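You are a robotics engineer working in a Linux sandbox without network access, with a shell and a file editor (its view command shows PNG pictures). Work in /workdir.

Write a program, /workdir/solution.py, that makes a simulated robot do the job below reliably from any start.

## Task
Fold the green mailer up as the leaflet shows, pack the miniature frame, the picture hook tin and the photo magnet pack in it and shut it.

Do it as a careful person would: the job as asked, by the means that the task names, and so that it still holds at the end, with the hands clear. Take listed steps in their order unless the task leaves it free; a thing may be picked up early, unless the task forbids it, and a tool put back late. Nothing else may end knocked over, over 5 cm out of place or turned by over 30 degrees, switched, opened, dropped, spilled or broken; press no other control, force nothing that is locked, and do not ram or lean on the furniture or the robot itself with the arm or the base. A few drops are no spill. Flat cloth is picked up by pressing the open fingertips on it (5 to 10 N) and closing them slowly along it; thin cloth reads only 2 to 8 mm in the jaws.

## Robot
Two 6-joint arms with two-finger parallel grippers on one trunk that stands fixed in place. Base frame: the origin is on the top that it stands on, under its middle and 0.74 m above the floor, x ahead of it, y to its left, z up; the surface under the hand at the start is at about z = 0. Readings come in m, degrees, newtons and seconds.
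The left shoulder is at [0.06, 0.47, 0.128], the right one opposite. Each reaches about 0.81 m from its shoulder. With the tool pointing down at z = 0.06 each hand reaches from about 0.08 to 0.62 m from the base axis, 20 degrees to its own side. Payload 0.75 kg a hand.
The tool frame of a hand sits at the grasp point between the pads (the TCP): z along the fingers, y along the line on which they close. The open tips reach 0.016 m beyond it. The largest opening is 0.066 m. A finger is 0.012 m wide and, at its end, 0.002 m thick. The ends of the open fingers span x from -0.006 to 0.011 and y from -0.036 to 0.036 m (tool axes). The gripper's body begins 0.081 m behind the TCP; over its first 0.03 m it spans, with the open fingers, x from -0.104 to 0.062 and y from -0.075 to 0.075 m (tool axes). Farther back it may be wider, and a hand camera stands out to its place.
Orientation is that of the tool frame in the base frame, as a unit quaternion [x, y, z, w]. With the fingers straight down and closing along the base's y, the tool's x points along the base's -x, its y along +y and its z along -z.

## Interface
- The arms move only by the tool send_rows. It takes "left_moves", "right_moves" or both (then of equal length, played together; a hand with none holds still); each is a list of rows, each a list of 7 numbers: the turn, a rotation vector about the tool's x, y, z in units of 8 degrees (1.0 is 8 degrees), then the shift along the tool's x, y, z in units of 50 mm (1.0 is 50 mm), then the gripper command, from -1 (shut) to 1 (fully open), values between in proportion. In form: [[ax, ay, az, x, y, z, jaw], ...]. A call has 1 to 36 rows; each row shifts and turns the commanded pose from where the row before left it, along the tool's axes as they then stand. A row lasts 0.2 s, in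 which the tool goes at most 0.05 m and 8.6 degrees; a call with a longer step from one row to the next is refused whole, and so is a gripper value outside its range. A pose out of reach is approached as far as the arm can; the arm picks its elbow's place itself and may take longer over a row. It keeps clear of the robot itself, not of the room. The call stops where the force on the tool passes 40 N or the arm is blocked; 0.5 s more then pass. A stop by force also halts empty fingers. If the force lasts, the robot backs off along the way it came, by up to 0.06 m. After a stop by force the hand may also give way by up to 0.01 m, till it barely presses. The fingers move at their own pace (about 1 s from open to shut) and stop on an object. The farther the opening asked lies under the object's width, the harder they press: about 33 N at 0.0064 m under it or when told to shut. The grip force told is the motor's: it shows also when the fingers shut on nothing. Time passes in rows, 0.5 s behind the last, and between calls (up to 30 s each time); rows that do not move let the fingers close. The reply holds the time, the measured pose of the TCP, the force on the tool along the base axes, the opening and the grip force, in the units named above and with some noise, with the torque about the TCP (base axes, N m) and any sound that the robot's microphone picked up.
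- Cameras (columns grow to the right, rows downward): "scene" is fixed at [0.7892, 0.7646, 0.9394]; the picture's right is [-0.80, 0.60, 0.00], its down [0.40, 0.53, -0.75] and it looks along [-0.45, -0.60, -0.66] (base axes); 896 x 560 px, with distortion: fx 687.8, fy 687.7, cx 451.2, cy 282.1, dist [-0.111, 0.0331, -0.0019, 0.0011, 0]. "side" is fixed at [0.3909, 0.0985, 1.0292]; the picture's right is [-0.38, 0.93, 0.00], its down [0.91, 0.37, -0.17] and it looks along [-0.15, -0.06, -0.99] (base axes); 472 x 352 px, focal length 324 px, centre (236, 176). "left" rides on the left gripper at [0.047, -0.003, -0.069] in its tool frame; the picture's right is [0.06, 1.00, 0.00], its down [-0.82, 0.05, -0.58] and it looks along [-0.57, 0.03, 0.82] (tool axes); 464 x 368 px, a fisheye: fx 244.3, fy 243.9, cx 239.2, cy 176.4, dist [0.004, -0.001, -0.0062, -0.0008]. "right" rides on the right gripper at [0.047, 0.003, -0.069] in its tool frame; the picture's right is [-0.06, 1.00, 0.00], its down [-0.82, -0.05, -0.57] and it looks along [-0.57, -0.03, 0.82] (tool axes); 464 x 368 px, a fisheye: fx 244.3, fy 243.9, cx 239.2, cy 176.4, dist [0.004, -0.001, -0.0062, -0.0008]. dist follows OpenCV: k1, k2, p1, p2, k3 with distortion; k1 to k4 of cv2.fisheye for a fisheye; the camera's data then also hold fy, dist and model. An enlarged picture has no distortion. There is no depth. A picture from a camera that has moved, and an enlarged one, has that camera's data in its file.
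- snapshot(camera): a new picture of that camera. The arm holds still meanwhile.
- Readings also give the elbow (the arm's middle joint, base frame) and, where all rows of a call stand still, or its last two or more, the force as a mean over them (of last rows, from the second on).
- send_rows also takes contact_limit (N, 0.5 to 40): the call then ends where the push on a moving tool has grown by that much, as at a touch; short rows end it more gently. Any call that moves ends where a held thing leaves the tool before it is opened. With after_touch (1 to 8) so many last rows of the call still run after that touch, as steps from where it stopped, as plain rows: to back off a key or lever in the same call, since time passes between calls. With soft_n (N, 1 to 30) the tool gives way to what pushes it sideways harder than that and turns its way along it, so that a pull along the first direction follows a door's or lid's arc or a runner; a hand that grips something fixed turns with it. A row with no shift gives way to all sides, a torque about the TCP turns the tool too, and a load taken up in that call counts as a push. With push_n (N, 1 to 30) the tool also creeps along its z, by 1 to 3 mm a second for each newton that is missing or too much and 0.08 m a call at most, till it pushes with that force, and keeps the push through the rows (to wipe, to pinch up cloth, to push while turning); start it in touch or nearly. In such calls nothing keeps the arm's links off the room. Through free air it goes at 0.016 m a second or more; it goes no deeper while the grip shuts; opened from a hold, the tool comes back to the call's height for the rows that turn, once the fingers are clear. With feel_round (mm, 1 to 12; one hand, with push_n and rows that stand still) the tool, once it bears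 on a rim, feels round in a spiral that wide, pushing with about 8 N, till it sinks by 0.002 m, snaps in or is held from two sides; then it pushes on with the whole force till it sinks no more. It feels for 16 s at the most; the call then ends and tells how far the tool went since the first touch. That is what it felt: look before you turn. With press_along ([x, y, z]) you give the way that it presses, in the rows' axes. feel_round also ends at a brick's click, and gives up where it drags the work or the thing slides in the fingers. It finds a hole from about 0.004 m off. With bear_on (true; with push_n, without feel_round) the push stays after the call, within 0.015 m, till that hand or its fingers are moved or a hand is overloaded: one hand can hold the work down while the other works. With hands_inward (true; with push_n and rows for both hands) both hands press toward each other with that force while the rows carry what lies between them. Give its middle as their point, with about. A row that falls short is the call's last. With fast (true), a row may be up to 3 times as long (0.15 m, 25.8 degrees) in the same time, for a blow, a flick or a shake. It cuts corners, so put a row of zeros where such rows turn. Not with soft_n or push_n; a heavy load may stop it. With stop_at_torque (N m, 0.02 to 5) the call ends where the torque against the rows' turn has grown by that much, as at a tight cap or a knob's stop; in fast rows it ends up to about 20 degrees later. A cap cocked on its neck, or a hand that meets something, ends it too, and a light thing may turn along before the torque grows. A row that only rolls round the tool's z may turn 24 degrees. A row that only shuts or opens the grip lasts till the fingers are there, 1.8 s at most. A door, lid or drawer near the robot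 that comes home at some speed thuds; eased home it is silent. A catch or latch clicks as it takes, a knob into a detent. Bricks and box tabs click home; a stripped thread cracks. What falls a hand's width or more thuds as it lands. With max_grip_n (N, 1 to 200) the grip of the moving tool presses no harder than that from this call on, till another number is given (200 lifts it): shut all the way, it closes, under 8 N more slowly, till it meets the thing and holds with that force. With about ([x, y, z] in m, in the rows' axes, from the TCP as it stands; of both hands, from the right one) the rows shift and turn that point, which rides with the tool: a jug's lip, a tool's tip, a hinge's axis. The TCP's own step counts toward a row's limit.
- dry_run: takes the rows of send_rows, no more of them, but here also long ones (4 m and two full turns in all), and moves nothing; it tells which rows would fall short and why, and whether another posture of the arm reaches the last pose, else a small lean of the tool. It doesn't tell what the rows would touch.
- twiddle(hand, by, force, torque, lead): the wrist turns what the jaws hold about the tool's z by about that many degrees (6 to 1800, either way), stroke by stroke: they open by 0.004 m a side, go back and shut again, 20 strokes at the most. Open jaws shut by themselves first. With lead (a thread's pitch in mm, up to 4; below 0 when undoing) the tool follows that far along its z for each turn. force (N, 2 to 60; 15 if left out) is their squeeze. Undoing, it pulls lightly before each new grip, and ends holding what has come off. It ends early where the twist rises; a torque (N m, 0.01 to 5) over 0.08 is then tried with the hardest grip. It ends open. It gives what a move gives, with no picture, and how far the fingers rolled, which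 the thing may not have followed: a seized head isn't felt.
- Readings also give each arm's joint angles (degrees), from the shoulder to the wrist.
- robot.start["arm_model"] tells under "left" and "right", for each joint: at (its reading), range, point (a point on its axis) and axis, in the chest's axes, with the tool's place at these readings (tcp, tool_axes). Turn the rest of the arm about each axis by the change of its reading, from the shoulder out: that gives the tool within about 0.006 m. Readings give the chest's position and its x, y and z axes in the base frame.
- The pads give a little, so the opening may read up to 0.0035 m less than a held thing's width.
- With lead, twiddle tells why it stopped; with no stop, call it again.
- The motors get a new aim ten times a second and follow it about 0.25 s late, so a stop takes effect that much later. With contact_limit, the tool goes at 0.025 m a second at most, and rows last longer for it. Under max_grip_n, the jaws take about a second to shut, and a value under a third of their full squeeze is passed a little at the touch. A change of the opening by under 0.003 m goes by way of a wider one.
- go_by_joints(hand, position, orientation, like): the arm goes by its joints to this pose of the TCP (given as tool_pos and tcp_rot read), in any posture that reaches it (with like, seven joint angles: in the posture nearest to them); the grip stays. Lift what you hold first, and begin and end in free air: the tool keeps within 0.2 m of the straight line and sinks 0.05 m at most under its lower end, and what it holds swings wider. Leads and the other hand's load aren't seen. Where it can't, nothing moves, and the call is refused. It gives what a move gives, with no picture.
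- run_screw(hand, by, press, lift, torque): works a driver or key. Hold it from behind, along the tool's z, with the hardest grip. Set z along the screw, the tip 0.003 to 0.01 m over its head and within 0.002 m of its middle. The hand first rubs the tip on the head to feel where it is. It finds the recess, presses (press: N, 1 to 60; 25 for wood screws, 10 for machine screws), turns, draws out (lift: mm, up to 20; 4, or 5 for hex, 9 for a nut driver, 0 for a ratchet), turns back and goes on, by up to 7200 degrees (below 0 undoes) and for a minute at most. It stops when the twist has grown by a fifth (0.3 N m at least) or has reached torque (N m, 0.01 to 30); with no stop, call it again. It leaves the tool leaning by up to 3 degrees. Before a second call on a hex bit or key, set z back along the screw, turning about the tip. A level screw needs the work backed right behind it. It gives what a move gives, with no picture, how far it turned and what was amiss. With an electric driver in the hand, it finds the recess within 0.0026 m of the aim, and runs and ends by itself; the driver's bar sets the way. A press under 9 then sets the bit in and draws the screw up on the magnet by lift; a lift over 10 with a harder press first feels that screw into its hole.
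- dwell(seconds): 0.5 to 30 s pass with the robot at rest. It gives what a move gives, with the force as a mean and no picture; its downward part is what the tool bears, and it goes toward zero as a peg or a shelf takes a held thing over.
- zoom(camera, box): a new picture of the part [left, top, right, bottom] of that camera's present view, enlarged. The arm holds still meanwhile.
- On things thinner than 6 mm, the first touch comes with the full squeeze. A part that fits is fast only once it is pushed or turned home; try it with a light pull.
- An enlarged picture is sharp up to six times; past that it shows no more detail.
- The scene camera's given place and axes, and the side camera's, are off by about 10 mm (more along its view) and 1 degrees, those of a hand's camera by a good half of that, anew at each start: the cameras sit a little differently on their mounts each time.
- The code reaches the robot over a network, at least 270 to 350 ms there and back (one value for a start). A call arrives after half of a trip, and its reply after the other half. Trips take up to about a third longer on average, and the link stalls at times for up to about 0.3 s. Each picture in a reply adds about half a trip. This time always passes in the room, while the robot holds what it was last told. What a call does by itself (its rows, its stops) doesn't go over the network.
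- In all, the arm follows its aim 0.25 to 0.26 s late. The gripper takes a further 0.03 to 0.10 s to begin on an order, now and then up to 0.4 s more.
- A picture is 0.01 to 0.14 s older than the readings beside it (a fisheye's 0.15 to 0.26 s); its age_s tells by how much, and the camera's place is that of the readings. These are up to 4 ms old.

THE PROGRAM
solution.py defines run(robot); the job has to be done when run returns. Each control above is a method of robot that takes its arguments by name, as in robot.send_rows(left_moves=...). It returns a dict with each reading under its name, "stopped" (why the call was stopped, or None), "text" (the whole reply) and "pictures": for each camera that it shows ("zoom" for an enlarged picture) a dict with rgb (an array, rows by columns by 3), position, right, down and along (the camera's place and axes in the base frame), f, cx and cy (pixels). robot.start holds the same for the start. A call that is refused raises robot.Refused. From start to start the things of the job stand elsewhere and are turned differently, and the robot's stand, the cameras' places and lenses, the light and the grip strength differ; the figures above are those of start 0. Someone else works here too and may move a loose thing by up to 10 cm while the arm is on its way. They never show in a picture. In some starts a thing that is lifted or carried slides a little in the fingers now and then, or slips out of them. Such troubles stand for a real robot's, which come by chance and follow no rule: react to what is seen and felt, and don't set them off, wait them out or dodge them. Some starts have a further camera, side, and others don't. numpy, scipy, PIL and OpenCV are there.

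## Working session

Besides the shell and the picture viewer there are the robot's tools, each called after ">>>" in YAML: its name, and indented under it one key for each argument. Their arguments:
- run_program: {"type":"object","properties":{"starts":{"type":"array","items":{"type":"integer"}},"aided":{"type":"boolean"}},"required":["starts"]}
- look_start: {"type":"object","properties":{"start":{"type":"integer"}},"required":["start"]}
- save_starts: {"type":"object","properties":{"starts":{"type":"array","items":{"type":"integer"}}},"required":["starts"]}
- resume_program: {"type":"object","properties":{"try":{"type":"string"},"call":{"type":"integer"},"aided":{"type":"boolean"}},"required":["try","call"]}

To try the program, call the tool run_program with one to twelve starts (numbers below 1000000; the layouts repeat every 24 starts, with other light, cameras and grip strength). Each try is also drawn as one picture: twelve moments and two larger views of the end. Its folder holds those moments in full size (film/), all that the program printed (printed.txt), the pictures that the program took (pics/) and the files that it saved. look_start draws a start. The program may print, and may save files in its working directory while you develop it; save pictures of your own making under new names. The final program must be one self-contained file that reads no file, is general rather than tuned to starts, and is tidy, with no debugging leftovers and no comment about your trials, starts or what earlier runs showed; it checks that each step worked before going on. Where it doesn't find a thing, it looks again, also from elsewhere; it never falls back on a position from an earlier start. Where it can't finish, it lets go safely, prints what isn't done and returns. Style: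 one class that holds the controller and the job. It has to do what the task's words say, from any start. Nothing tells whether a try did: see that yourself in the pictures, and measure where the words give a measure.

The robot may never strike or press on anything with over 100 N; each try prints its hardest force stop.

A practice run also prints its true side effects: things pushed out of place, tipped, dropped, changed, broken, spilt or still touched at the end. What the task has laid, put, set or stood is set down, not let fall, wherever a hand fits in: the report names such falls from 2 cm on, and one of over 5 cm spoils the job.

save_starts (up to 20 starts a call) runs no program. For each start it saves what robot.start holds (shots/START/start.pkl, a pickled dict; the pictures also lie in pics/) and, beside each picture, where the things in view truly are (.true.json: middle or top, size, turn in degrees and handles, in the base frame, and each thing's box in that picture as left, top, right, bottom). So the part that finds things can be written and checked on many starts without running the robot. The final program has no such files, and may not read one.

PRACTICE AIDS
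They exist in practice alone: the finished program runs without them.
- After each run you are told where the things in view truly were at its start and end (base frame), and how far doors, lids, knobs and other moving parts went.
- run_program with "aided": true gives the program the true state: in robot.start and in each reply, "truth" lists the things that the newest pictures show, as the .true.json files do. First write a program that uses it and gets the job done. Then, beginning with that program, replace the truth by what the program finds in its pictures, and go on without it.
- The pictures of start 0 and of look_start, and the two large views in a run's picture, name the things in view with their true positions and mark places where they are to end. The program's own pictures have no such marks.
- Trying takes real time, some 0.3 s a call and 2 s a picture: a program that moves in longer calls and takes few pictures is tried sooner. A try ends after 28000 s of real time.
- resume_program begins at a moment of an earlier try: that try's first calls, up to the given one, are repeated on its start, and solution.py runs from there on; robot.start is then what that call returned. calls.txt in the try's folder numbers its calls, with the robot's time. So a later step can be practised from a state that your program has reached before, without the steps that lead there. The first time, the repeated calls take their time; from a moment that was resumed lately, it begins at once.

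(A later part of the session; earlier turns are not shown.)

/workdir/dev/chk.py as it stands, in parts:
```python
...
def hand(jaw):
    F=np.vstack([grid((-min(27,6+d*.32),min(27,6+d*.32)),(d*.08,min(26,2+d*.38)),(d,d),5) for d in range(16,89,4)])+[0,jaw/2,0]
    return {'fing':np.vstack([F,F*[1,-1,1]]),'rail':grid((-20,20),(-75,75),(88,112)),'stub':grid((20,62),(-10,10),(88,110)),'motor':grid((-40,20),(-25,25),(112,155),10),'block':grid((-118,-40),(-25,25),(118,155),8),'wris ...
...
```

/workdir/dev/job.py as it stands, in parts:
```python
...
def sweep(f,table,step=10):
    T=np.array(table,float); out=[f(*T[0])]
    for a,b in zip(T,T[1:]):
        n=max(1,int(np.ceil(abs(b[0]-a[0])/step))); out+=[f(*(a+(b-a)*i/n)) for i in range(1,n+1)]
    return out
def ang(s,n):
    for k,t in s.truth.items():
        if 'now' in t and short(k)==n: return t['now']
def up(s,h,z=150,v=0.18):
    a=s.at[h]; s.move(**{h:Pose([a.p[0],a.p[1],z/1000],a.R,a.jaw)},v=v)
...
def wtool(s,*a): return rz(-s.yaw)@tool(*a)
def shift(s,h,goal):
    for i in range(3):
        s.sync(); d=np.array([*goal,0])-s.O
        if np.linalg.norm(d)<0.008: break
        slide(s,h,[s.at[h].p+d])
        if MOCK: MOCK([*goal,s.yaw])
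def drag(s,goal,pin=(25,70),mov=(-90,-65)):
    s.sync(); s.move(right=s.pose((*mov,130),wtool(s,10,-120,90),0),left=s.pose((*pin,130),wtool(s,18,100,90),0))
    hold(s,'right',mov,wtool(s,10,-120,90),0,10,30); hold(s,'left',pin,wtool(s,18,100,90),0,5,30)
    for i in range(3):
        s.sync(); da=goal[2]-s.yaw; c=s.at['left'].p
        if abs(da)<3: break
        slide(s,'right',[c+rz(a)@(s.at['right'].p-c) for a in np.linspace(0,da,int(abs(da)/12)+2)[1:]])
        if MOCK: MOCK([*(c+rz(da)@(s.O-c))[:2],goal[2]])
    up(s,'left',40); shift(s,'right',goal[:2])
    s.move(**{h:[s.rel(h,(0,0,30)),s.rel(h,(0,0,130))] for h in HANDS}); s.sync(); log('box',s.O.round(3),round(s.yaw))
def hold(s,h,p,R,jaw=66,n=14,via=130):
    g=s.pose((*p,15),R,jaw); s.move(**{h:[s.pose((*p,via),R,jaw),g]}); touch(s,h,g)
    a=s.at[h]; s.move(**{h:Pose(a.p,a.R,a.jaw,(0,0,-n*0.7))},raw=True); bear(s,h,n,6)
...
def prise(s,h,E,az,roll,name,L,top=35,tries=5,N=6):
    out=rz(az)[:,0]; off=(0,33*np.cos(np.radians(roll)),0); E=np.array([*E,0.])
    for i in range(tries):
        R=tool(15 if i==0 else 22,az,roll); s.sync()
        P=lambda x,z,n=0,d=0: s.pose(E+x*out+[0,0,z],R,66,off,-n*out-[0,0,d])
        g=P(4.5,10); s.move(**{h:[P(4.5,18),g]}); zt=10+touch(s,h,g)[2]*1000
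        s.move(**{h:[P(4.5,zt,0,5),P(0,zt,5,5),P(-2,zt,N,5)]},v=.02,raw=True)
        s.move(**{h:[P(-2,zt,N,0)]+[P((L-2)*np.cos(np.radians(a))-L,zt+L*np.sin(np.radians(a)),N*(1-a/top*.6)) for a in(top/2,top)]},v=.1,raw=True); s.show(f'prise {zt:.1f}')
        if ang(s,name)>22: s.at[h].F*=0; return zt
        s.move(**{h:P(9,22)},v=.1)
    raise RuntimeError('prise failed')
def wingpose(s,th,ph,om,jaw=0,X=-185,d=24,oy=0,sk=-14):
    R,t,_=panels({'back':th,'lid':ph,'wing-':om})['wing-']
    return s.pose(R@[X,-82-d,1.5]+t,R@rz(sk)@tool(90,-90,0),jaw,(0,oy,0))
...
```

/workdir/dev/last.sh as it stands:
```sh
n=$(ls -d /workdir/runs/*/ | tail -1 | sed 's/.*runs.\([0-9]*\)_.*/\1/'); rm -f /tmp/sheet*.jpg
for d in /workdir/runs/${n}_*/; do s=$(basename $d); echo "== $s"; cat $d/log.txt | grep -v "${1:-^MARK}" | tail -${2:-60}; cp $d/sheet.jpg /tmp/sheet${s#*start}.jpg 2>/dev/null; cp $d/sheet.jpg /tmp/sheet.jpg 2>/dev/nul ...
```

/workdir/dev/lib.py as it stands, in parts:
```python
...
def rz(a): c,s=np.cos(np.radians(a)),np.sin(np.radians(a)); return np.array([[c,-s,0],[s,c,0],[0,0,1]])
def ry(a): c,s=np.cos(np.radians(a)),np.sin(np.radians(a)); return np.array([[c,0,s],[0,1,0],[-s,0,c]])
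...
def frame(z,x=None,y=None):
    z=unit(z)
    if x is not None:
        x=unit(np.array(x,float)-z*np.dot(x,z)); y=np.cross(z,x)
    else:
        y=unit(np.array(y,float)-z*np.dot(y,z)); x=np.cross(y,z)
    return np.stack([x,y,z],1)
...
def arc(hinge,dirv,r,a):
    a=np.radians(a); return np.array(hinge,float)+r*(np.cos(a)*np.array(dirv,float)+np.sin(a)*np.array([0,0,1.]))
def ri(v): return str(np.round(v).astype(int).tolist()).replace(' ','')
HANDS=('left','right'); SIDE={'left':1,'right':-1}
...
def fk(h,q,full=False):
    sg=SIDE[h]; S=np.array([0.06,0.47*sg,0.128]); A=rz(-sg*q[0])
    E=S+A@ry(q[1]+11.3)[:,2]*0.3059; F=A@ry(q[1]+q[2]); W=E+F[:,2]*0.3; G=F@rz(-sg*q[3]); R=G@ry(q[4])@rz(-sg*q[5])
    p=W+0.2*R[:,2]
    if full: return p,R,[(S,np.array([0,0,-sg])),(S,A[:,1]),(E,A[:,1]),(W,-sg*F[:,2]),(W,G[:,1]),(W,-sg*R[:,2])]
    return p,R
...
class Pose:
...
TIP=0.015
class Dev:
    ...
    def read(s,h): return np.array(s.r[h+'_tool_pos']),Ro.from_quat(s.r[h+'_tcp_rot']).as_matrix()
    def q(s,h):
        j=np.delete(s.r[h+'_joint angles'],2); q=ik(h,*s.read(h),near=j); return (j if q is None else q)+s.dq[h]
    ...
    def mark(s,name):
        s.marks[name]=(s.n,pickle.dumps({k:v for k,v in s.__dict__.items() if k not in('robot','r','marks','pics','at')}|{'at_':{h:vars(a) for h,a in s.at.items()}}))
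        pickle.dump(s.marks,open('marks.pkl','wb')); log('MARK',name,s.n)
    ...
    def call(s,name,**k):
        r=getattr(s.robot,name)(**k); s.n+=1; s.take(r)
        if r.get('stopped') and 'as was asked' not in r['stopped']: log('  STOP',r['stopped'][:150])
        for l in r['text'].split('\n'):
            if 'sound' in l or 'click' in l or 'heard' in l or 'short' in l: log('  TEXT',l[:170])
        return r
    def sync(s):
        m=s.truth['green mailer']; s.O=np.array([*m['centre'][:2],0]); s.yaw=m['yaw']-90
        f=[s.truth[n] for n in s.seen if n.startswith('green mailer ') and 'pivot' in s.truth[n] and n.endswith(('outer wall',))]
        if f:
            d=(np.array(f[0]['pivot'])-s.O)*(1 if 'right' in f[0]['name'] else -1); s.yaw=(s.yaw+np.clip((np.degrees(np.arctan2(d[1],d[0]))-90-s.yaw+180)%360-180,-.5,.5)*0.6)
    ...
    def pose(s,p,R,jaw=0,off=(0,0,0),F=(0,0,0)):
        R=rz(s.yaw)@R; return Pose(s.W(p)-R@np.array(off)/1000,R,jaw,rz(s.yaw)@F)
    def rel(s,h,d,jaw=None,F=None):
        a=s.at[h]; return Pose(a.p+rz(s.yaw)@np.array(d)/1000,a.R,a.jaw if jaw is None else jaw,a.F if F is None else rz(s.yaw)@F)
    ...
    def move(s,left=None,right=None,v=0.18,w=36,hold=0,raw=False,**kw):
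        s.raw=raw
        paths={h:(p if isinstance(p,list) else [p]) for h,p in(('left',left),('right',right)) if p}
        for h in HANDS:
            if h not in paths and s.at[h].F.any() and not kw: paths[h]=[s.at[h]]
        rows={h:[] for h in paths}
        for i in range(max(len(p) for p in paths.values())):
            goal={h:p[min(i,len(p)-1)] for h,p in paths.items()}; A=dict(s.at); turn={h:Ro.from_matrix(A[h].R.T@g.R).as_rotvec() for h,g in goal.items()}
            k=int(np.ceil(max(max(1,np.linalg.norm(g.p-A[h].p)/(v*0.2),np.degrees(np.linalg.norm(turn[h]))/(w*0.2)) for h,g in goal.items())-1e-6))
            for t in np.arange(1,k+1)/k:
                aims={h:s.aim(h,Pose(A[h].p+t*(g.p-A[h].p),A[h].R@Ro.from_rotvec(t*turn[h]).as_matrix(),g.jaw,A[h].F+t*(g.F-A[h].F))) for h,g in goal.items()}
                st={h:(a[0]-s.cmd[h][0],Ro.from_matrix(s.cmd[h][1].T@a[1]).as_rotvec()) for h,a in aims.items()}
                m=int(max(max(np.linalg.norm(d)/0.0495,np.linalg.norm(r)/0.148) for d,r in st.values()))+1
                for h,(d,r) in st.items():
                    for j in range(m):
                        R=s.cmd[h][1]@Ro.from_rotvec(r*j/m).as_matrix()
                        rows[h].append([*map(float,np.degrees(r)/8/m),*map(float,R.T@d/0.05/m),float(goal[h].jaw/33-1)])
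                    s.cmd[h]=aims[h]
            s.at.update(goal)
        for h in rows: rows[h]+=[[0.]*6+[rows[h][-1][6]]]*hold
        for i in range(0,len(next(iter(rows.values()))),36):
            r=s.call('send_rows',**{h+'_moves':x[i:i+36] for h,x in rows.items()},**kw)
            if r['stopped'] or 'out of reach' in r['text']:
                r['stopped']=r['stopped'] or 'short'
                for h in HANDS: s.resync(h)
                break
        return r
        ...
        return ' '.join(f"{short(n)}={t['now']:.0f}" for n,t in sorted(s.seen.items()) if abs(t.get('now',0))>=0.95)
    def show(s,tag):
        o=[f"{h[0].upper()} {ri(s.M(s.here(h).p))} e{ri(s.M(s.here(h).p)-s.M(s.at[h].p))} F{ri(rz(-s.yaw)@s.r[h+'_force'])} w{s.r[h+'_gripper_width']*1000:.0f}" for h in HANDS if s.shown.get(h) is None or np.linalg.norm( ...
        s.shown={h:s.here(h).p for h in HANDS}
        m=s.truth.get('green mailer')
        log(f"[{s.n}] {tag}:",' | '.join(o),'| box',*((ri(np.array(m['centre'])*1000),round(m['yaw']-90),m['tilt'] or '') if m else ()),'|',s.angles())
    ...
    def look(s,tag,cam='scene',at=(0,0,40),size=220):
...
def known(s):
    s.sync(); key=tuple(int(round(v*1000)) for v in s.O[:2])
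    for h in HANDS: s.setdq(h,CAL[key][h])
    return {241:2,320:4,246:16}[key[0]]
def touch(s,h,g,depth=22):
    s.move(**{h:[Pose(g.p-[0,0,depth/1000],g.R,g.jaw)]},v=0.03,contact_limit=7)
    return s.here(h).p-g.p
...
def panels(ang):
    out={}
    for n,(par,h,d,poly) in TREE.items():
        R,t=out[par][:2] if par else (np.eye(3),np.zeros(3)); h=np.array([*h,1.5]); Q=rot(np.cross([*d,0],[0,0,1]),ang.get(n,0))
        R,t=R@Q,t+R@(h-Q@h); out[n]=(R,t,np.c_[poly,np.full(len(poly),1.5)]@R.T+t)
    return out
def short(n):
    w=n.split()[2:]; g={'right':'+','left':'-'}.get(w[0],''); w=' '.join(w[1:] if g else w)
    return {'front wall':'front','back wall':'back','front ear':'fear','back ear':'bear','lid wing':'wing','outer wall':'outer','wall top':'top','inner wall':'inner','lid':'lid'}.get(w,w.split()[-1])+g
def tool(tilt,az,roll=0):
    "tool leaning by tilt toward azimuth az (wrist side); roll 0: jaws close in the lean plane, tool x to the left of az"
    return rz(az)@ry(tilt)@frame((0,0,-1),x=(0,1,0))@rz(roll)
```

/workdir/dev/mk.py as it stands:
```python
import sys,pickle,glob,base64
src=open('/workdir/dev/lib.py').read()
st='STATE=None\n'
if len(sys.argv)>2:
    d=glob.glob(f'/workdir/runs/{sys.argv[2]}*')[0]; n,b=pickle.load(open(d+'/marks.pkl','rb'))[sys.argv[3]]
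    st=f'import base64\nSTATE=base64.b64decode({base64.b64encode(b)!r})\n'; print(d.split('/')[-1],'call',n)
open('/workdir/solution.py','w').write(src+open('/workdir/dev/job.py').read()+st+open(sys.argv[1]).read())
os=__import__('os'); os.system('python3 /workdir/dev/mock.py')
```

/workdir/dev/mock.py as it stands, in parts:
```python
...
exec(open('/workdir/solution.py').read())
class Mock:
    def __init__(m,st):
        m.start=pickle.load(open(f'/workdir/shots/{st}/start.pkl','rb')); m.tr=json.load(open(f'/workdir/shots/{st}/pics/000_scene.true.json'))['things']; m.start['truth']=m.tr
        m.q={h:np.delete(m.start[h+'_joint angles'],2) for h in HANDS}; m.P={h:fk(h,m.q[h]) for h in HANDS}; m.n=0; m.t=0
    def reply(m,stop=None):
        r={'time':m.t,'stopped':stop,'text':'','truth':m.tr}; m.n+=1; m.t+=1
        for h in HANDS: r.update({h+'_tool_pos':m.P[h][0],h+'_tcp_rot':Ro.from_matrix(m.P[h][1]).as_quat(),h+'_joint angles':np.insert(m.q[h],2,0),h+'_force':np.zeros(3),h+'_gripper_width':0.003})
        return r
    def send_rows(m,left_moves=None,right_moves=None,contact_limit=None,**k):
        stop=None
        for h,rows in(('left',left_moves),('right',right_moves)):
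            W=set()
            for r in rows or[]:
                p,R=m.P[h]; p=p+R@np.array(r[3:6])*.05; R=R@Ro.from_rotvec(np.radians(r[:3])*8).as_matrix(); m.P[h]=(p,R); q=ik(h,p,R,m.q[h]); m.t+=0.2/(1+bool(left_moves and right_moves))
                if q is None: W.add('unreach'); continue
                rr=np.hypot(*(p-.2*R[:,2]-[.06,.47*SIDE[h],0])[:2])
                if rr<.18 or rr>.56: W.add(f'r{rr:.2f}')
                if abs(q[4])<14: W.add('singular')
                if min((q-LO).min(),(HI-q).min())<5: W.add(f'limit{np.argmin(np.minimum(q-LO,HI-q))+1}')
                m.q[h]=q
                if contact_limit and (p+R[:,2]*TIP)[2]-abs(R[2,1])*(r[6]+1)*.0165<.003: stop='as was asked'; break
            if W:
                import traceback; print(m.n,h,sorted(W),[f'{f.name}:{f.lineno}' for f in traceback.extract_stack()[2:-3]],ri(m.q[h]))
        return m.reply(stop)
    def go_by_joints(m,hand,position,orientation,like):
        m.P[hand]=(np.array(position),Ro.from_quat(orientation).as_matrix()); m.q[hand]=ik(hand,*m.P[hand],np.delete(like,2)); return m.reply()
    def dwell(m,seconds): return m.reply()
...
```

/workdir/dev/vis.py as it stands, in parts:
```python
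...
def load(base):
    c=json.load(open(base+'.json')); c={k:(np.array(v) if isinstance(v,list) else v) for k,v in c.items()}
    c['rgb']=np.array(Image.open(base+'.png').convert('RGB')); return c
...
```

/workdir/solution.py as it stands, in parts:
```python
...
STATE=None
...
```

```bash
cd /workdir
cp dev/job.py dev/job0.py
python3 - <<'E'
import re
s=open('/workdir/dev/mock.py').read()
s=s.replace('''        for h,rows in(('left',left_moves),('right',right_moves)):
            W=set()
            for r in rows or[]:
''','''        Ws={h:{} for h in HANDS}
        for i in range(len(left_moves or right_moves)):
            if stop: break
            for h,rows in(('left',left_moves),('right',right_moves)):
                if not rows: continue
                r=rows[i]; W=Ws[h]; m.jaw[h]=(r[6]+1)*33
''')
a=s.index("                if q is None: W.add"); b=s.index("        return m.reply(stop)")
s=s[:a]+'''                low=lambda k,v,lim: W.__setitem__(k,min(W.get(k,999),round(v))) if v<lim else 0
                if q is None: low('unreach',0,1); continue
                rr=np.hypot(*(p-.2*R[:,2]-[.06,.47*SIDE[h],0])[:2])*1000
                low('rmin',rr,180); low('rmax-',-rr,-562); low('q5',abs(q[4]),14)
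                low(f'limit{np.argmin(np.minimum(q-LO,HI-q))+1}',min((q-LO).min(),(HI-q).min()),5); m.q[h]=q
                C=m.cloud(h); J=fk(h,q,True)[2]; low('self',segd(C[C0[:,0]<-60],J[2][0]*1000,J[3][0]*1000),70)
                low('mast',(np.hypot(C[:,0],C[:,1])-np.where(C[:,2]<80,45,22)).min(),15); low('table',C[C0[:,2]<-30,2].min(),8)
                o=HANDS[h=='left']; low('hands',cKDTree(C).query(m.cloud(o))[0].min(),22)
                if contact_limit and (p+R[:,2]*TIP)[2]-abs(R[2,1])*(r[6]+1)*.0165<.003: stop='as was asked'
        for h,W in Ws.items():
            if W:
                import traceback; print(m.n,h,W,[f'{f.name}:{f.lineno-L0}' for f in traceback.extract_stack()[2:-2]],ri(m.q[h]))
'''+s[b:]
s=s.replace("class Mock:","""from scipy.spatial import cKDTree
_c=open('/workdir/dev/chk.py').read(); exec(_c[_c.index('def grid'):_c.index('def pdist')])
L0=len(open('/workdir/dev/lib.py').readlines()); _h=hand(0); _r=np.random.RandomState(0); C0=np.vstack(list(_h.values())); _k=_r.rand(len(C0))<0.3; FG=(np.sign(C0[:,1])*(np.arange(len(C0))<len(_h['fing'])))[_k]; C0=C0[_k]
def segd(P,a,b): u=np.clip((P-a)@(b-a)/((b-a)@(b-a)),0,1); return np.linalg.norm(P-a-u[:,None]*(b-a),axis=1).min()
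class Mock:
    jaw={'left':66,'right':66}
    def cloud(m,h): p,R=m.P[h]; return (C0+np.outer(FG,[0,m.jaw[h]/2,0])+[0,0,15])@R.T+p*1000""")
open('/workdir/dev/mock.py','w').write(s)
E
python3 dev/mock.py; python3 - <<'E'
import json,glob,numpy as np
for i in range(24):
    T={t['name']:t for f in glob.glob(f'/workdir/shots/{i}/pics/*.true.json') for t in json.load(open(f))['things']}
    m=T['green mailer']; t=T.get('gift tray')
    print(i,np.round(m['centre'][:2],3),round(m['yaw']-90),t and (np.round(t['centre'][:2],3),round(t['yaw']),t.get('size')))
E
```

```text
0 left {'hands': 17} ['drag:26', 'move:-65'] [65,21,79,5,65,-17]
9 right {'hands': 10} ['drag:31', 'slide:17', 'move:-65'] [50,8,123,3,38,-11]
12 right {'hands': 18} ['drag:34', 'move:-65'] [59,-8,113,3,63,0]
15 right {'self': 66} ['back1:58', 'move:-65'] [40,-14,135,-162,-61,-16]
33 right {'self': 61} ['back2:71', 'move:-65'] [13,18,130,-119,-91,-29]
34 right {'self': 51} ['back2:71', 'move:-65'] [12,22,134,-105,-96,-20]
35 right {'self': 50} ['back2:71', 'move:-65'] [15,22,128,-102,-94,-10]
36 right {'self': 52} ['back2:71', 'move:-65'] [18,24,120,-101,-92,2]
37 right {'self': 57} ['back2:71', 'move:-65'] [21,30,112,-101,-89,12]
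38 right {'self': 61} ['back2:71', 'move:-65'] [22,35,108,-102,-88,16]
39 right {'self': 51} ['back2:74', 'move:-65'] [15,20,129,-103,-94,-10]
40 right {'self': 39} ['back2:74', 'move:-65'] [5,26,121,-111,-100,-10]
41 right {'limit5': 2, 'self': 34} ['front:76', 'move:-65'] [16,22,77,-141,-102,-31]
mock ok 61 calls 121 s
0 [ 0.234 -0.135] 24 (array([0.203, 0.284]), -114, [0.13, 0.27, 0.012])
1 [ 0.278 -0.039] 14 None
2 [ 0.241 -0.077] 4 (array([0.312, 0.382]), -179, [0.13, 0.27, 0.012])
3 [ 0.262 -0.066] -10 (array([0.286, 0.32 ]), 75, [0.13, 0.27, 0.012])
4 [ 0.32  -0.036] -13 (array([0.089, 0.31 ]), -93, [0.13, 0.27, 0.012])
5 [ 0.156 -0.089] 24 (array([0.102, 0.301]), -94, [0.13, 0.27, 0.012])
6 [ 0.29  -0.061] -21 (array([0.258, 0.335]), -23, [0.13, 0.27, 0.012])
7 [ 0.318 -0.109] -7 None
8 [ 0.185 -0.067] -8 (array([0.162, 0.31 ]), 92, [0.13, 0.27, 0.012])
9 [ 0.271 -0.109] -10 (array([0.275, 0.328]), -46, [0.13, 0.27, 0.012])
10 [ 0.249 -0.027] -30 None
11 [ 0.241 -0.129] 26 (array([0.253, 0.308]), 103, [0.13, 0.27, 0.012])
12 [ 0.245 -0.146] -23 (array([0.282, 0.342]), -45, [0.13, 0.27, 0.012])
13 [ 0.301 -0.123] 3 None
14 [ 0.216 -0.095] -23 (array([0.12, 0.23]), -89, [0.13, 0.27, 0.012])
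15 [ 0.266 -0.094] -27 (array([0.262, 0.38 ]), 180, [0.13, 0.27, 0.012])
16 [ 0.246 -0.076] -23 (array([0.098, 0.305]), -92, [0.13, 0.27, 0.012])
17 [ 0.191 -0.023] 26 (array([0.107, 0.278]), -76, [0.13, 0.27, 0.012])
18 [ 0.307 -0.112] 17 (array([0.27 , 0.248]), -95, [0.13, 0.27, 0.012])
19 [ 0.237 -0.027] 33 (array([0.267, 0.327]), -155, [0.13, 0.27, 0.012])
20 [ 0.203 -0.039] -5 (array([0.096, 0.269]), -76, [0.13, 0.27, 0.012])
21 [0.137 0.065] -189 (array([ 0.294, -0.409]), 18, [0.13, 0.27, 0.012])
22 [0.276 0.005] 16 None
23 [ 0.199 -0.087] -25 (array([0.217, 0.385]), 167, [0.13, 0.27, 0.012])
```

```bash
cd /workdir; sed -i "s/J\[3\]\[0\]\*1000),70)/J[3][0]*1000),65)/; s/f'{f.name}:{f.lineno-L0}' for f in traceback.extract_stack()\[2:-2\]/f'{f.name}:{f.lineno-L0}' for f in traceback.extract_stack()[2:-2] if f.name!='move'/; s/query(m.cloud(o))\[0\].min(),22)/query(m.cloud(o))[0].min(),18)/" dev/mock.py
python3 - <<'E'
s=open('/workdir/dev/job0.py').read()
s=s[:s.index('def wingpose')]
s=s.replace("def drag(s,goal,pin=(25,70),mov=(-90,-65)):","def drag(s,goal,pin=(10,80),mov=(-20,-80)):")
s=s.replace("wtool(s,10,-120,90)","wtool(s,10,-120,0)").replace("wtool(s,18,100,90)","wtool(s,18,100,180)")
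s=s.replace("up(s,'left',40); shift","s.move(left=[s.rel('left',(0,0,25)),s.rel('left',(0,60,60))]); shift")
s=s.replace("if abs(da)<3: break","if abs(da)<2.5: break")
s+='''def away(s,h,z=130):
    s.move(**{h:[s.rel(h,(0,0,25),F=(0,0,0)),Pose([*s.at[h].p[:2],z/1000],s.at[h].R,s.at[h].jaw)]})
def crease(s,h,name,H,az,L,roll,end,r=None):
    out=rz(az)[:,0]; H=np.array([*H,1.5]); sg=np.cos(np.radians(roll)); r=r or L-15
    E=H+L*out; s.move(**{h:[s.pose(E+10*out+[0,0,z],tool(15,az,roll),66,(0,33*sg,0)) for z in(110,40)]})
    zt=prise(s,h,E[:2],az,roll,name,L,top=35)
    f=lambda th,r,t,j,n=-2: s.pose(arc(H,out,r,th)+arc((0,0,0),out,n,th+90)+[0,0,zt-1],tool(t,az,roll),j,(0,sg*j/2,0))
    s.move(**{h:[f(30,L+9,25,66),f(6,L+9,32,66),f(6,r,35,66),f(30,r,30,66)]},v=.1); s.show('under')
    T=[(30,r,30,66),(60,r,25,60),(90,r,25,50),(120,r,25,40),(150,r,25,30),(180,r,25,30)]; T=[t for t in T if t[0]<end]+[(end,r,25,np.interp(end,[90,150],[50,30]))]
    s.move(**{h:sweep(f,T)},v=.14,hold=2); s.show('over'); s.look('over '+name,at=H+[0,0,20],size=130)
    b=min(end,170)*0.58-22
    s.move(**{h:sweep(f,[T[-1],(b,r,25,50)],20)+[f(b,L+15,25,50)]}); away(s,h,110); s.look('rest '+name,at=H+[0,0,20],size=130); s.show('rest')
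def flat(s):
    s.sync(); s.move(right=s.pose((-200,-60,150),tool(15,-120,90),66)); hold(s,'left',(-150,10),tool(24,75,180),0,14)
    crease(s,'right','tuck',(-236,-5),180,64,180,115); s.mark('tuck')
    s.move(right=s.pose((-200,-140,130),tool(15,-135,180),66))
    crease(s,'right','wing-',(-190,-82),-90,63.5,180,180); s.mark('wing-')
    away(s,'left'); s.move(left=s.pose((-170,140,130),tool(15,90,0),66)); s.sync()
    hold(s,'right',(-160,-25),tool(14,-20,180),0,14)
    crease(s,'left','wing+',(-190,82),90,63.5,0,180); away(s,'right'); s.mark('wing+')
def finpose(s,th,d,jaw=0,X=-185,v=42,t0=-30,lift=0):
    R,t,_=panels({'back':th,'lid':d-th})['lid']; G=R@ry(t0)@frame((0,0,-1),x=(-1,0,0))
    return s.pose(R@[X,-82,1.5+v]+t-G[:,2]*lift,G,jaw)
def back(s):
    s.sync(); s.move(left=s.pose((0,60,140),tool(20,60,180),0)); hold(s,'left',(25,50),tool(25,50,180),0,14); s.sync()
    s.move(right=[finpose(s,0,0,44,lift=l) for l in(70,35,0)]); s.move(right=[finpose(s,0,0,0)],hold=4); s.show('pinch'); s.look('pinch',at=(-170,-60,30),size=150)
    f=lambda *a: finpose(s,*a)
    T=[(0,0),(15,5),(35,8),(60,12),(90,25),(130,55),(170,78)]
    for i in range(1,len(T)):
        r=s.move(right=sweep(f,T[i-1:i+1]),v=.1); s.show(f'{T[i]}')
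        if i in(3,6): s.look(f'{T[i]}',at=(-60,-20,60),size=220)
        if r['stopped']: break
    s.move(right=sweep(f,[T[-1],(130,60),(85,45)]),v=.1); s.move(right=[finpose(s,85,45,44)]*4+[finpose(s,85,45,44,lift=50)],v=.1); s.look('free',at=(-60,-20,60),size=220); s.show('free')
'''
open('/workdir/dev/job.py','w').write(s)
E
cat > dev/e11.py <<'E'
def run(robot):
    s=Dev(robot); known(s)
    drag(s,(0.31,-0.135,0)); s.mark('placed')
    flat(s); back(s); s.mark('back')
E
python3 dev/mk.py dev/e11.py; cat -n dev/job.py | sed -n 22,32p
```

```text
MOCK FAIL RuntimeError('right cannot reach [-267.  -13.  125.] [104.1570901   -3.75675687 113.35888699 -17.58324348  72.88001054\n 178.41613295]') ['run:270', 'flat:247', 'crease:237', 'move:104', 'aim:90']
    22	        if np.linalg.norm(d)<0.008: break
    23	        slide(s,h,[s.at[h].p+d])
    24	        if MOCK: MOCK([*goal,s.yaw])
    25	def drag(s,goal,pin=(10,80),mov=(-20,-80)):
    26	    s.sync(); s.move(right=s.pose((*mov,130),wtool(s,10,-120,0),0),left=s.pose((*pin,130),wtool(s,18,100,180),0))
    27	    hold(s,'right',mov,wtool(s,10,-120,0),0,10,30); hold(s,'left',pin,wtool(s,18,100,180),0,5,30)
    28	    for i in range(3):
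    29	        s.sync(); da=goal[2]-s.yaw; c=s.at['left'].p
    30	        if abs(da)<2.5: break
    31	        slide(s,'right',[c+rz(a)@(s.at['right'].p-c) for a in np.linspace(0,da,int(abs(da)/12)+2)[1:]])
    32	        if MOCK: MOCK([*(c+rz(da)@(s.O-c))[:2],goal[2]])
```

```bash
cd /workdir; sed -i "s/crease(s,'right','tuck',(-236,-5),180,64,180,115)/crease(s,'right','tuck',(-236,-45),180,64,0,115)/; s/s.move(right=s.pose((-200,-60,150),tool(15,-120,90),66)); hold/s.move(right=s.pose((-200,-110,150),tool(15,-150,30),66)); hold/; s/s.move(right=s.pose((-200,-140,130),tool(15,-135,180),66))/s.move(right=s.pose((-230,-140,130),tool(15,-135,90),66))/" dev/job.py; python3 dev/mk.py dev/e11.py
```

```text
21 right {'hands': 17} ['flat:67', 'crease:58', 'prise:48'] [102,4,130,-22,53,26]
22 right {'hands': 18} ['flat:67', 'crease:58', 'prise:49'] [101,-2,127,-19,59,21]
27 right {'rmin': 156} ['flat:68'] [97,-38,140,-11,68,56]
28 right {'rmin': 159} ['flat:69', 'crease:57'] [69,-27,151,9,43,63]
29 right {'rmin': 171} ['flat:69', 'crease:58', 'prise:47'] [70,-20,154,11,33,62]
30 right {'rmin': 171} ['flat:69', 'crease:58', 'prise:47', 'touch:-32'] [70,-19,154,11,31,61]
31 right {'rmin': 171} ['flat:69', 'crease:58', 'prise:48'] [71,-17,152,12,29,62]
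33 right {'rmin': 111} ['flat:69', 'crease:60'] [65,-28,157,30,25,41]
34 right {'rmin': 146, 'hands': 2} ['flat:69', 'crease:62'] [75,-4,144,22,18,56]
35 right {'hands': 2, 'rmin': 176} ['flat:69', 'crease:64'] [70,-29,145,14,40,62]
36 right {'rmin': 175} ['flat:69', 'crease:64', 'away:54'] [70,-31,143,13,45,63]
MOCK FAIL RuntimeError('left cannot reach [-158.   61.  130.] [  76.19284867   28.83040237   66.49817977   11.53168344   70.10364297\n -179.90138078]') ['run:270', 'flat:250', 'move:104', 'aim:90']
```

```bash
cd /workdir; python3 - <<'E'
s=open('/workdir/dev/job.py').read()
a=s.index('def flat'); b=s.index('def finpose')
s=s[:a]+'''def carry(s,h,p,R,goal):
    s.sync(); hold(s,h,p,R,0,10,40); shift(s,h,goal); up(s,h,35); s.sync()
def flat(s):
    s.sync(); s.move(right=s.pose((-200,-110,150),tool(15,-150,30),66)); hold(s,'left',(-140,15),tool(24,80,0),0,14)
    crease(s,'right','tuck',(-236,-45),180,64,0,115); s.mark('tuck')
    s.move(right=s.pose((-230,-100,130),tool(10,-135,90),66),left=s.rel('left',(0,0,30),F=(0,0,0)))
    carry(s,'left',(-45,0),tool(24,80,0),(0.31,-0.08)); hold(s,'left',(-140,30),tool(24,90,0),0,14,35)
    crease(s,'right','wing-',(-190,-82),-90,63.5,180,180); s.mark('wing-')
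    away(s,'left'); s.move(left=s.pose((-170,140,130),tool(15,90,0),66)); s.sync()
    hold(s,'right',(-140,-30),tool(15,0,-90),0,14)
    crease(s,'left','wing+',(-190,82),90,63.5,0,180); away(s,'right'); s.mark('wing+')
'''+s[b:]
s=s.replace("s.move(left=s.pose((0,60,140),tool(20,60,180),0)); hold(s,'left',(25,50),tool(25,50,180),0,14)","s.move(left=s.pose((0,90,140),tool(20,60,0),0)); hold(s,'left',(25,50),tool(25,50,0),0,14)")
s=s.replace("wtool(s,10,-120,0)","wtool(s,10,-100,180)").replace("wtool(s,18,100,180)","wtool(s,18,100,0)")
open('/workdir/dev/job.py','w').write(s)
E
python3 dev/mk.py dev/e11.py
```

```text
28 left {'rmax-': -568} ['flat:71', 'carry:66', 'hold:36'] [67,52,49,14,62,51]
29 left {'rmax-': -567} ['flat:71', 'carry:66', 'hold:36', 'touch:-32'] [67,52,50,15,61,51]
30 left {'rmax-': -566} ['flat:71', 'carry:66', 'hold:37'] [67,52,50,13,62,50]
31 left {'rmax-': -566} ['flat:71', 'carry:66', 'hold:37', 'bear:-29'] [67,52,50,13,62,50]
43 right {'rmin': 160, 'q5': 12} ['flat:72', 'crease:60'] [72,-16,148,27,20,49]
44 right {'hands': 12} ['flat:72', 'crease:62'] [78,4,133,17,19,64]
45 right {'hands': 10} ['flat:72', 'crease:64'] [75,-18,137,11,37,67]
59 left {'hands': 13} ['flat:75', 'crease:62'] [82,29,94,5,36,77]
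60 left {'hands': 13} ['flat:75', 'crease:64'] [81,11,102,5,44,77]
63 left {'hands': 7} ['back:80'] [54,29,65,18,81,21]
mock ok 78 calls 153 s
```

```bash
cd /workdir; sed -i "s/hold(s,'left',(-140,30),tool(24,90,0),0,14,35)/hold(s,'left',(-138,40),tool(24,85,0),0,14,35)/; s/hold(s,'right',(-140,-30),tool(15,0,-90),0,14)/hold(s,'right',(-138,-38),tool(20,-5,-90),0,14)/; s/s.move(left=s.pose((0,90,140),tool(20,60,0),0)); hold/s.move(right=finpose(s,0,0,44,lift=100)); s.move(left=s.pose((0,90,140),tool(20,60,0),0)); hold/; s/carry(s,'left',(-45,0),tool(24,80,0)/carry(s,'left',(-45,10),tool(26,90,0)/; s/f(6,L+9,32,66),f(6,r,35,66)/f(6,L+9,28,66),f(6,r,32,66)/" dev/job.py; python3 dev/mk.py dev/e11.py
```

```text
43 right {'rmin': 174, 'q5': 14} ['flat:72', 'crease:60'] [72,-16,148,27,20,49]
mock ok 79 calls 155 s
```

>>> run_program:
  starts: [2]
  aided: true

```text
start 2: the program crashed; ended at 46 s after 26 calls; force stops 0; side effects: gift mailer lid is still touched; picture: runs/035_start2/film.png
truly, at the start (base frame, m): green mailer middle [0.241, -0.077, 0.002], turned 94.0 degrees; miniature frame middle [0.311, 0.467, 0.013], turned -179.0 degrees; green mailer inside top [0.237, -0.077, 0.003], turned 94.0 degrees; picture hook tin middle [0.312, 0.382, 0.013], turned -179.0 degrees; photo magnet pack middle [0.313, 0.297, 0.013], turned -179.0 degrees; green mailer left inner wall middle [0.257, -0.282, 0.002], turned to 0.0 degrees (shut 90.0, open 0.0); gift tray middle [0.312, 0.382, 0.006], turned -179.0 degrees; green mailer left wall top middle [0.254, -0.244, 0.002], turned to 0.0 degrees (shut 90.0, open 0.0); green mailer left front ear middle [0.34, -0.185, 0.002], turned to -0.0 degrees (shut 90.0, open 0.0); green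 mailer left outer wall middle [0.251, -0.206, 0.002], turned to -0.0 degrees (shut 90.0, open 0.0); green mailer left back ear middle [0.159, -0.199, 0.002], turned to 0.0 degrees (shut 90.0, open 0.0)
truly, at the end (base frame, m): green mailer middle [0.333, -0.132, 0.002], turned 87.0 degrees; miniature frame middle [0.311, 0.467, 0.013], turned -179.0 degrees; green mailer inside top [0.329, -0.132, 0.003], turned 87.0 degrees; picture hook tin middle [0.312, 0.382, 0.013], turned -179.0 degrees; photo magnet pack middle [0.313, 0.297, 0.013], turned -179.0 degrees; green mailer lid middle [0.151, -0.124, 0.002], turned to 0.1 degrees (shut 90.0, open 0.0); green mailer back wall middle [0.241, -0.128, 0.002], turned to -0.1 degrees (shut 90.0, open 0.0); green mailer tuck flap middle [0.064, -0.12, 0.002], turned to 0.2 degrees (shut 90.0, open 0.0); green mailer right lid wing middle [0.156, -0.016, 0.002], turned to 0.4 degrees (shut 90.0, open 0.0); green mailer right back ear middle [0.248, -0.013, 0.002], turned to 0.1 degrees (shut 90.0, open 0.0); green mailer left lid wing middle [0.146, -0.232, 0.002], turned to 0.2 degrees (shut 90.0, open 0.0); green mailer left back ear middle [0.238, -0.243, 0.002], turned to 0.3 degrees (shut 90.0, open 0.0); green mailer right outer wall middle [0.339, -0.003, 0.002], turned to 0.0 degrees (shut 90.0, open 0.0); green mailer right wall top middle [0.341, 0.036, 0.002], turned to -0.0 degrees (shut 90.0, open 0.0); green mailer left outer wall middle [0.328, -0.261, 0.002], turned to 0.1 degrees (shut 90.0, open 0.0); green mailer right inner wall middle [0.342, 0.074, 0.002], turned to 0.0 degrees (shut 90.0, open 0.0)
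truly, parts that move: green mailer left inner wall turns from 90 (shut) to 0 (open) degrees: 0 at the start, 0 to 0 on the way, 0 at the end; green mailer left wall top turns from 90 (shut) to 0 (open) degrees: 0 at the start, 0 to 0 on the way, -0 at the end; green mailer left front ear turns from 90 (shut) to 0 (open) degrees: -0 at the start, -0 to -0 on the way, 0 at the end; green mailer left outer wall turns from 90 (shut) to 0 (open) degrees: -0 at the start, -0 to 0.1 on the way, 0.1 at the end; green mailer left back ear turns from 90 (shut) to 0 (open) degrees: 0 at the start, 0 to 0.3 on the way, 0.3 at the end; green mailer right outer wall turns from 90 (shut) to 0 (open) degrees: -0 at the start, -0 to 0.1 on the way, 0 at the end; green mailer right wall top turns from 90 (shut) to 0 (open) degrees: 0 at the start, 0 to 0 on the way, -0 at the end; green mailer right front ear turns from 90 (shut) to 0 (open) degrees: -0 at the start, -0 to 0.1 on the way, 0.1 at the end
Traceback (most recent call last):
  File "solution.py", line 273, in run
    flat(s); back(s); s.mark('back')
    ~~~~^^^
  File "solution.py", line 249, in flat
    crease(s,'right','tuck',(-236,-45),180,64,0,115); s.mark('tuck')
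    ~~~~~~^^^^^^^^^^^^^^^^^^^^^^^^^^^^^^^^^^^^^^^^^^
  File "solution.py", line 238, in crease
    zt=prise(s,h,E[:2],az,roll,name,L,top=35)
  File "solution.py", line 230, in prise
    if ang(s,name)>22: s.at[h].F*=0; return zt
       ^^^^^^^^^^^^^^
TypeError: '>' not supported between instances of 'NoneType' and 'int'
```

```bash
cd /workdir; bash dev/last.sh
```

```text
== 035_start2
[10] slide: L [9,73,7] e[0,0,0] F[0,0,6] w0 | R [-30,-77,3] e[0,0,0] F[8,1,7] w0 | box [240,-75,2] 3  | 
[11] slide: R [-52,-67,3] e[0,0,0] F[5,0,10] w0 | box [235,-75,2] 1  | 
[13] slide: L [8,134,61] e[-3,2,-6] F[3,-8,-4] w0 | R [26,-122,4] e[0,0,0] F[-4,6,14] w0 | box [290,-109,2] 6  | 
[14] slide: R [-8,-126,2] e[0,0,0] F[1,4,6] w0 | box [320,-147,2] 0  | 
[15] slide: R [-30,-79,1] e[0,0,0] F[4,-8,12] w0 | box [321,-140,2] -4  | 
box [ 0.319 -0.137  0.   ] -5
[26] prise -1.0: L [-130,17,8] e[12,1,0] F[2,2,15] w0 | R [-244,-46,40] e[11,-1,-4] F[-1,0,-5] w66 | box [333,-132,2] -3  | 
```

View /tmp/sheet.jpg

```text
The path /tmp/sheet.jpg does not exist. Please provide a valid path.
```

```bash
cd /workdir; python3 - <<'E'
s=open('/workdir/dev/lib.py').read()
s=s.replace("np.linalg.norm(g.p-A[h].p)/(v*0.2)","np.linalg.norm(g.p-A[h].p)/((v[i] if isinstance(v,list) else v)*0.2)")
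s=s.replace("    def show(s,tag):\n","    def show(s,tag):\n        s.sync()\n")
open('/workdir/dev/lib.py','w').write(s)
s=open('/workdir/dev/job.py').read()
a=s.index("        s.move(**{h:[P(4.5,zt,0,5),P(0,zt,5,5)"); b=s.index("        if ang(s,name)>22")
s=s[:a]+'''        s.move(**{h:[P(4.5,zt,0,5),P(1,zt,3,5),P(0,zt,5,5),P(-2,zt,N,5),P(-2,zt,N,0)]+[P((L-2)*np.cos(np.radians(a))-L,zt+L*np.sin(np.radians(a)),N*(1-a/top*.6)) for a in(top/2,top)]},v=.1,raw=True)
        if ang(s,name) is None: s.look('prise',h)
        s.show(f'prise {zt:.1f}')
'''+s[b:]
s=s.replace("    for k,t in s.truth.items():\n        if 'now'","    for k,t in s.seen.items():\n        if 'now'")
s=s.replace(",0,14",",0,22")
open('/workdir/dev/job.py','w').write(s)
E
cat > dev/e12.py <<'E'
def run(robot):
    s=Dev(robot,STATE)
    flat(s); back(s); s.mark('back')
E
python3 dev/mk.py dev/e12.py 035 placed
```

```text
4 left {'table': 6} ['flat:69', 'hold:37'] [74,42,72,13,53,49]
5 left {'table': 6} ['flat:69', 'hold:37', 'bear:-29'] [74,42,72,13,53,49]
6 right {'mast': 13} ['flat:70', 'crease:58'] [104,3,121,-16,62,27]
10 right {'mast': 12} ['flat:70', 'crease:61'] [108,7,120,-29,67,38]
11 right {'mast': 13} ['flat:70', 'crease:63'] [96,2,124,-27,62,25]
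12 right {'mast': 12} ['flat:70', 'crease:65'] [108,3,117,-23,70,34]
29 right {'q5': 9} ['flat:73', 'crease:61'] [78,-14,146,13,17,72]
52 left {'table': 1} ['back:81', 'hold:37'] [51,52,55,18,77,-1]
53 left {'table': 1} ['back:81', 'hold:37', 'bear:-29'] [51,52,55,18,77,-1]
mock ok 64 calls 129 s
035_start2 call 16
```

>>> resume_program:
  try: "035_start2"
  call: 16
  aided: true

```text
start 2: the program crashed; ended at 45 s after 10 calls; force stops 0; side effects: gift mailer lid is still touched; picture: runs/036_start2/film.png
truly, at the start (base frame, m): green mailer middle [0.241, -0.077, 0.002], turned 94.0 degrees; miniature frame middle [0.311, 0.467, 0.013], turned -179.0 degrees; green mailer inside top [0.237, -0.077, 0.003], turned 94.0 degrees; picture hook tin middle [0.312, 0.382, 0.013], turned -179.0 degrees; photo magnet pack middle [0.313, 0.297, 0.013], turned -179.0 degrees; green mailer left inner wall middle [0.257, -0.282, 0.002], turned to 0.0 degrees (shut 90.0, open 0.0); gift tray middle [0.312, 0.382, 0.006], turned -179.0 degrees; green mailer left wall top middle [0.254, -0.244, 0.002], turned to 0.0 degrees (shut 90.0, open 0.0); green mailer left front ear middle [0.34, -0.185, 0.002], turned to -0.0 degrees (shut 90.0, open 0.0); green mailer left outer wall middle [0.251, -0.206, 0.002], turned to -0.0 degrees (shut 90.0, open 0.0); green mailer left back ear middle [0.159, -0.199, 0.002], turned to 0.0 degrees (shut 90.0, open 0.0)
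truly, at the end (base frame, m): green mailer middle [0.33, -0.13, 0.002], turned 87.0 degrees; miniature frame middle [0.311, 0.467, 0.013], turned -179.0 degrees; green mailer inside top [0.326, -0.13, 0.003], turned 87.0 degrees; picture hook tin middle [0.312, 0.382, 0.013], turned -179.0 degrees; photo magnet pack middle [0.313, 0.297, 0.013], turned -179.0 degrees; green mailer lid middle [0.148, -0.122, 0.001], turned to 0.1 degrees (shut 90.0, open 0.0); green mailer back wall middle [0.238, -0.126, 0.002], turned to -0.0 degrees (shut 90.0, open 0.0); green mailer tuck flap middle [0.062, -0.118, 0.002], turned to 0.0 degrees (shut 90.0, open 0.0); green mailer right lid wing middle [0.154, -0.013, 0.002], turned to 0.4 degrees (shut 90.0, open 0.0); green mailer right back ear middle [0.245, -0.011, 0.002], turned to 0.1 degrees (shut 90.0, open 0.0); green mailer left lid wing middle [0.143, -0.23, 0.002], turned to 0.2 degrees (shut 90.0, open 0.0); green mailer left back ear middle [0.234, -0.241, 0.002], turned to 0.2 degrees (shut 90.0, open 0.0); green mailer right outer wall middle [0.337, -0.002, 0.002], turned to 0.0 degrees (shut 90.0, open 0.0); green mailer right wall top middle [0.338, 0.037, 0.002], turned to -0.0 degrees (shut 90.0, open 0.0); green mailer left outer wall middle [0.324, -0.259, 0.002], turned to 0.1 degrees (shut 90.0, open 0.0); green mailer right inner wall middle [0.34, 0.075, 0.002], turned to 0.0 degrees (shut 90.0, open 0.0)
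truly, parts that move: green mailer left inner wall turns from 90 (shut) to 0 (open) degrees: 0 at the start, 0 to 0 on the way, 0 at the end; green mailer left wall top turns from 90 (shut) to 0 (open) degrees: 0 at the start, 0 to 0 on the way, -0 at the end; green mailer left front ear turns from 90 (shut) to 0 (open) degrees: -0 at the start, -0 to -0 on the way, 0 at the end; green mailer left outer wall turns from 90 (shut) to 0 (open) degrees: -0 at the start, -0 to 0.1 on the way, 0.1 at the end; green mailer left back ear turns from 90 (shut) to 0 (open) degrees: 0 at the start, 0 to 0.2 on the way, 0.2 at the end; green mailer right outer wall turns from 90 (shut) to 0 (open) degrees: -0 at the start, -0 to 0.1 on the way, 0 at the end; green mailer right wall top turns from 90 (shut) to 0 (open) degrees: 0 at the start, 0 to 0 on the way, -0 at the end; green mailer right front ear turns from 90 (shut) to 0 (open) degrees: -0 at the start, -0 to 0.1 on the way, 0.1 at the end
Traceback (most recent call last):
  File "solution.py", line 275, in run
    flat(s); back(s); s.mark('back')
    ~~~~^^^
  File "solution.py", line 251, in flat
    crease(s,'right','tuck',(-236,-45),180,64,0,115); s.mark('tuck')
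    ~~~~~~^^^^^^^^^^^^^^^^^^^^^^^^^^^^^^^^^^^^^^^^^^
  File "solution.py", line 240, in crease
    zt=prise(s,h,E[:2],az,roll,name,L,top=35)
  File "solution.py", line 232, in prise
    if ang(s,name)>22: s.at[h].F*=0; return zt
       ^^^^^^^^^^^^^^
TypeError: '>' not supported between instances of 'NoneType' and 'int'
```

```bash
cd /workdir; bash dev/last.sh
```

```text
== 036_start2
[26] prise -1.2: L [-141,14,8] e[10,0,0] F[-1,3,24] w0 | R [-256,-46,40] e[11,-3,-4] F[0,0,-5] w66 | box [330,-130,2] -3  | 
```

View /tmp/sheet.jpg

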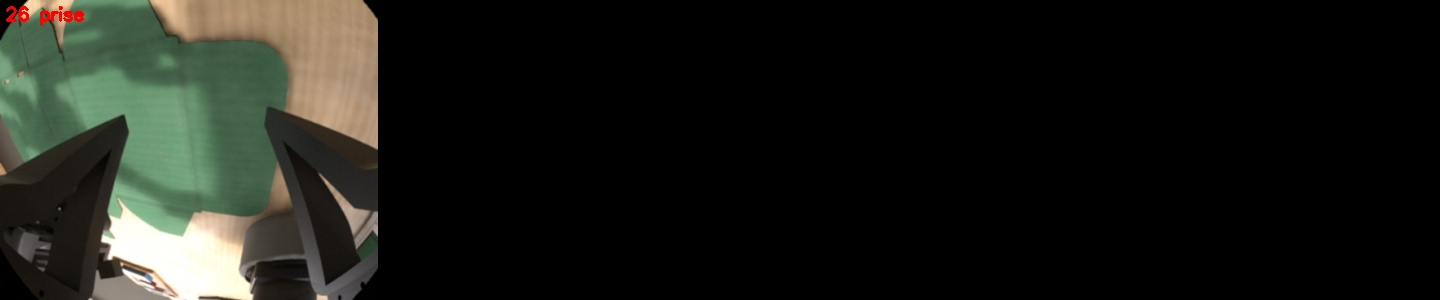

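```bash
cd /workdir; sed -i "s/'lid':'lid'}/'lid':'lid','tuck flap':'tuck'}/" dev/lib.py; head -12 runs/021*/log.txt | cut -c1-200
cat > dev/e12.py <<'E'
def run(robot):
    s=Dev(robot,STATE)
    s.sync(); s.move(right=s.pose((-200,-110,150),tool(15,-150,30),66)); s.show('0'); hold(s,'left',(-140,15),tool(24,80,0),0,16); s.shown={}; s.show('held')
    s.call('dwell',seconds=2); s.shown={}; s.show('dwell')
    h='right'; R=tool(15,180,0); P=lambda x,z,n=0,d=0: s.pose((-300-x,-45,z),R,66,(0,33,0),(n,0,-d))
    s.move(right=[P(5,100),P(5,10)]); zt=10+touch(s,h,P(5,10))[2]*1000; s.shown={}; s.show('touch')
    for x,n in((4.5,0),(0,0),(-2,2),(-2,4),(-2,6),(-2,8)):
        s.move(right=P(x,zt,n,5),raw=True); s.shown={}; O=s.O,s.yaw; s.show(f'{x} {n}'); s.O,s.yaw=O
E
python3 dev/mk.py dev/e12.py 035 placed
```

```text
[1] hover: L [21,33,13] e[1,3,-2] F[0,-1,2] w0 | R [100,-24,20] e[0,1,1] F[1,2,3] w66 | box [0,0,2] 0 0 | 
t8 p7 v0.02 e0.0>0.1 gap -0.3 -> 11.1/1.0/-7 L15 left 1.0
t15 p9 v0.03 e1.0>1.1 gap 0.2 -> 11.2/12.8/-1 L15 left 0.0
t8 p7 v0.02 e0.0>0.0 gap -0.5 -> 11.1/1.5/-9 L14 left 1.5
t25 p9 v0.03 e1.5>1.6 gap 0.0 -> 11.7/13.3/-1 L15 left 0.0
t8 p7 v0.02 e0.0>0.0 gap 0.5 -> 11.4/1.5/-9 L15 left 1.5
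t35 p9 v0.03 e1.5>2.4 gap -0.6 -> 11.4/14.9/-1 L14 left 0.0
t8 p7 v0.02 e0.0>0.0 gap 0.4 -> 11.3/1.4/-8 L16 left 1.4
t50 p9 v0.03 e1.4>1.2 gap 0.2 -> 14.7/0.0/-9 L14 left 0.0
fast
t8 p9 v0.2 e0.0>0.0 gap 0.1 -> 11.3/1.5/-11 L15 left 1.5
t20 p9 v0.2 e0.0>0.1 gap -0.0 -> 12.6/1.4/-12 L16 left 1.4
7 right {'mast': 13} [] [103,7,124,-17,56,28]
mock ok 15 calls 24 s
035_start2 call 16
```

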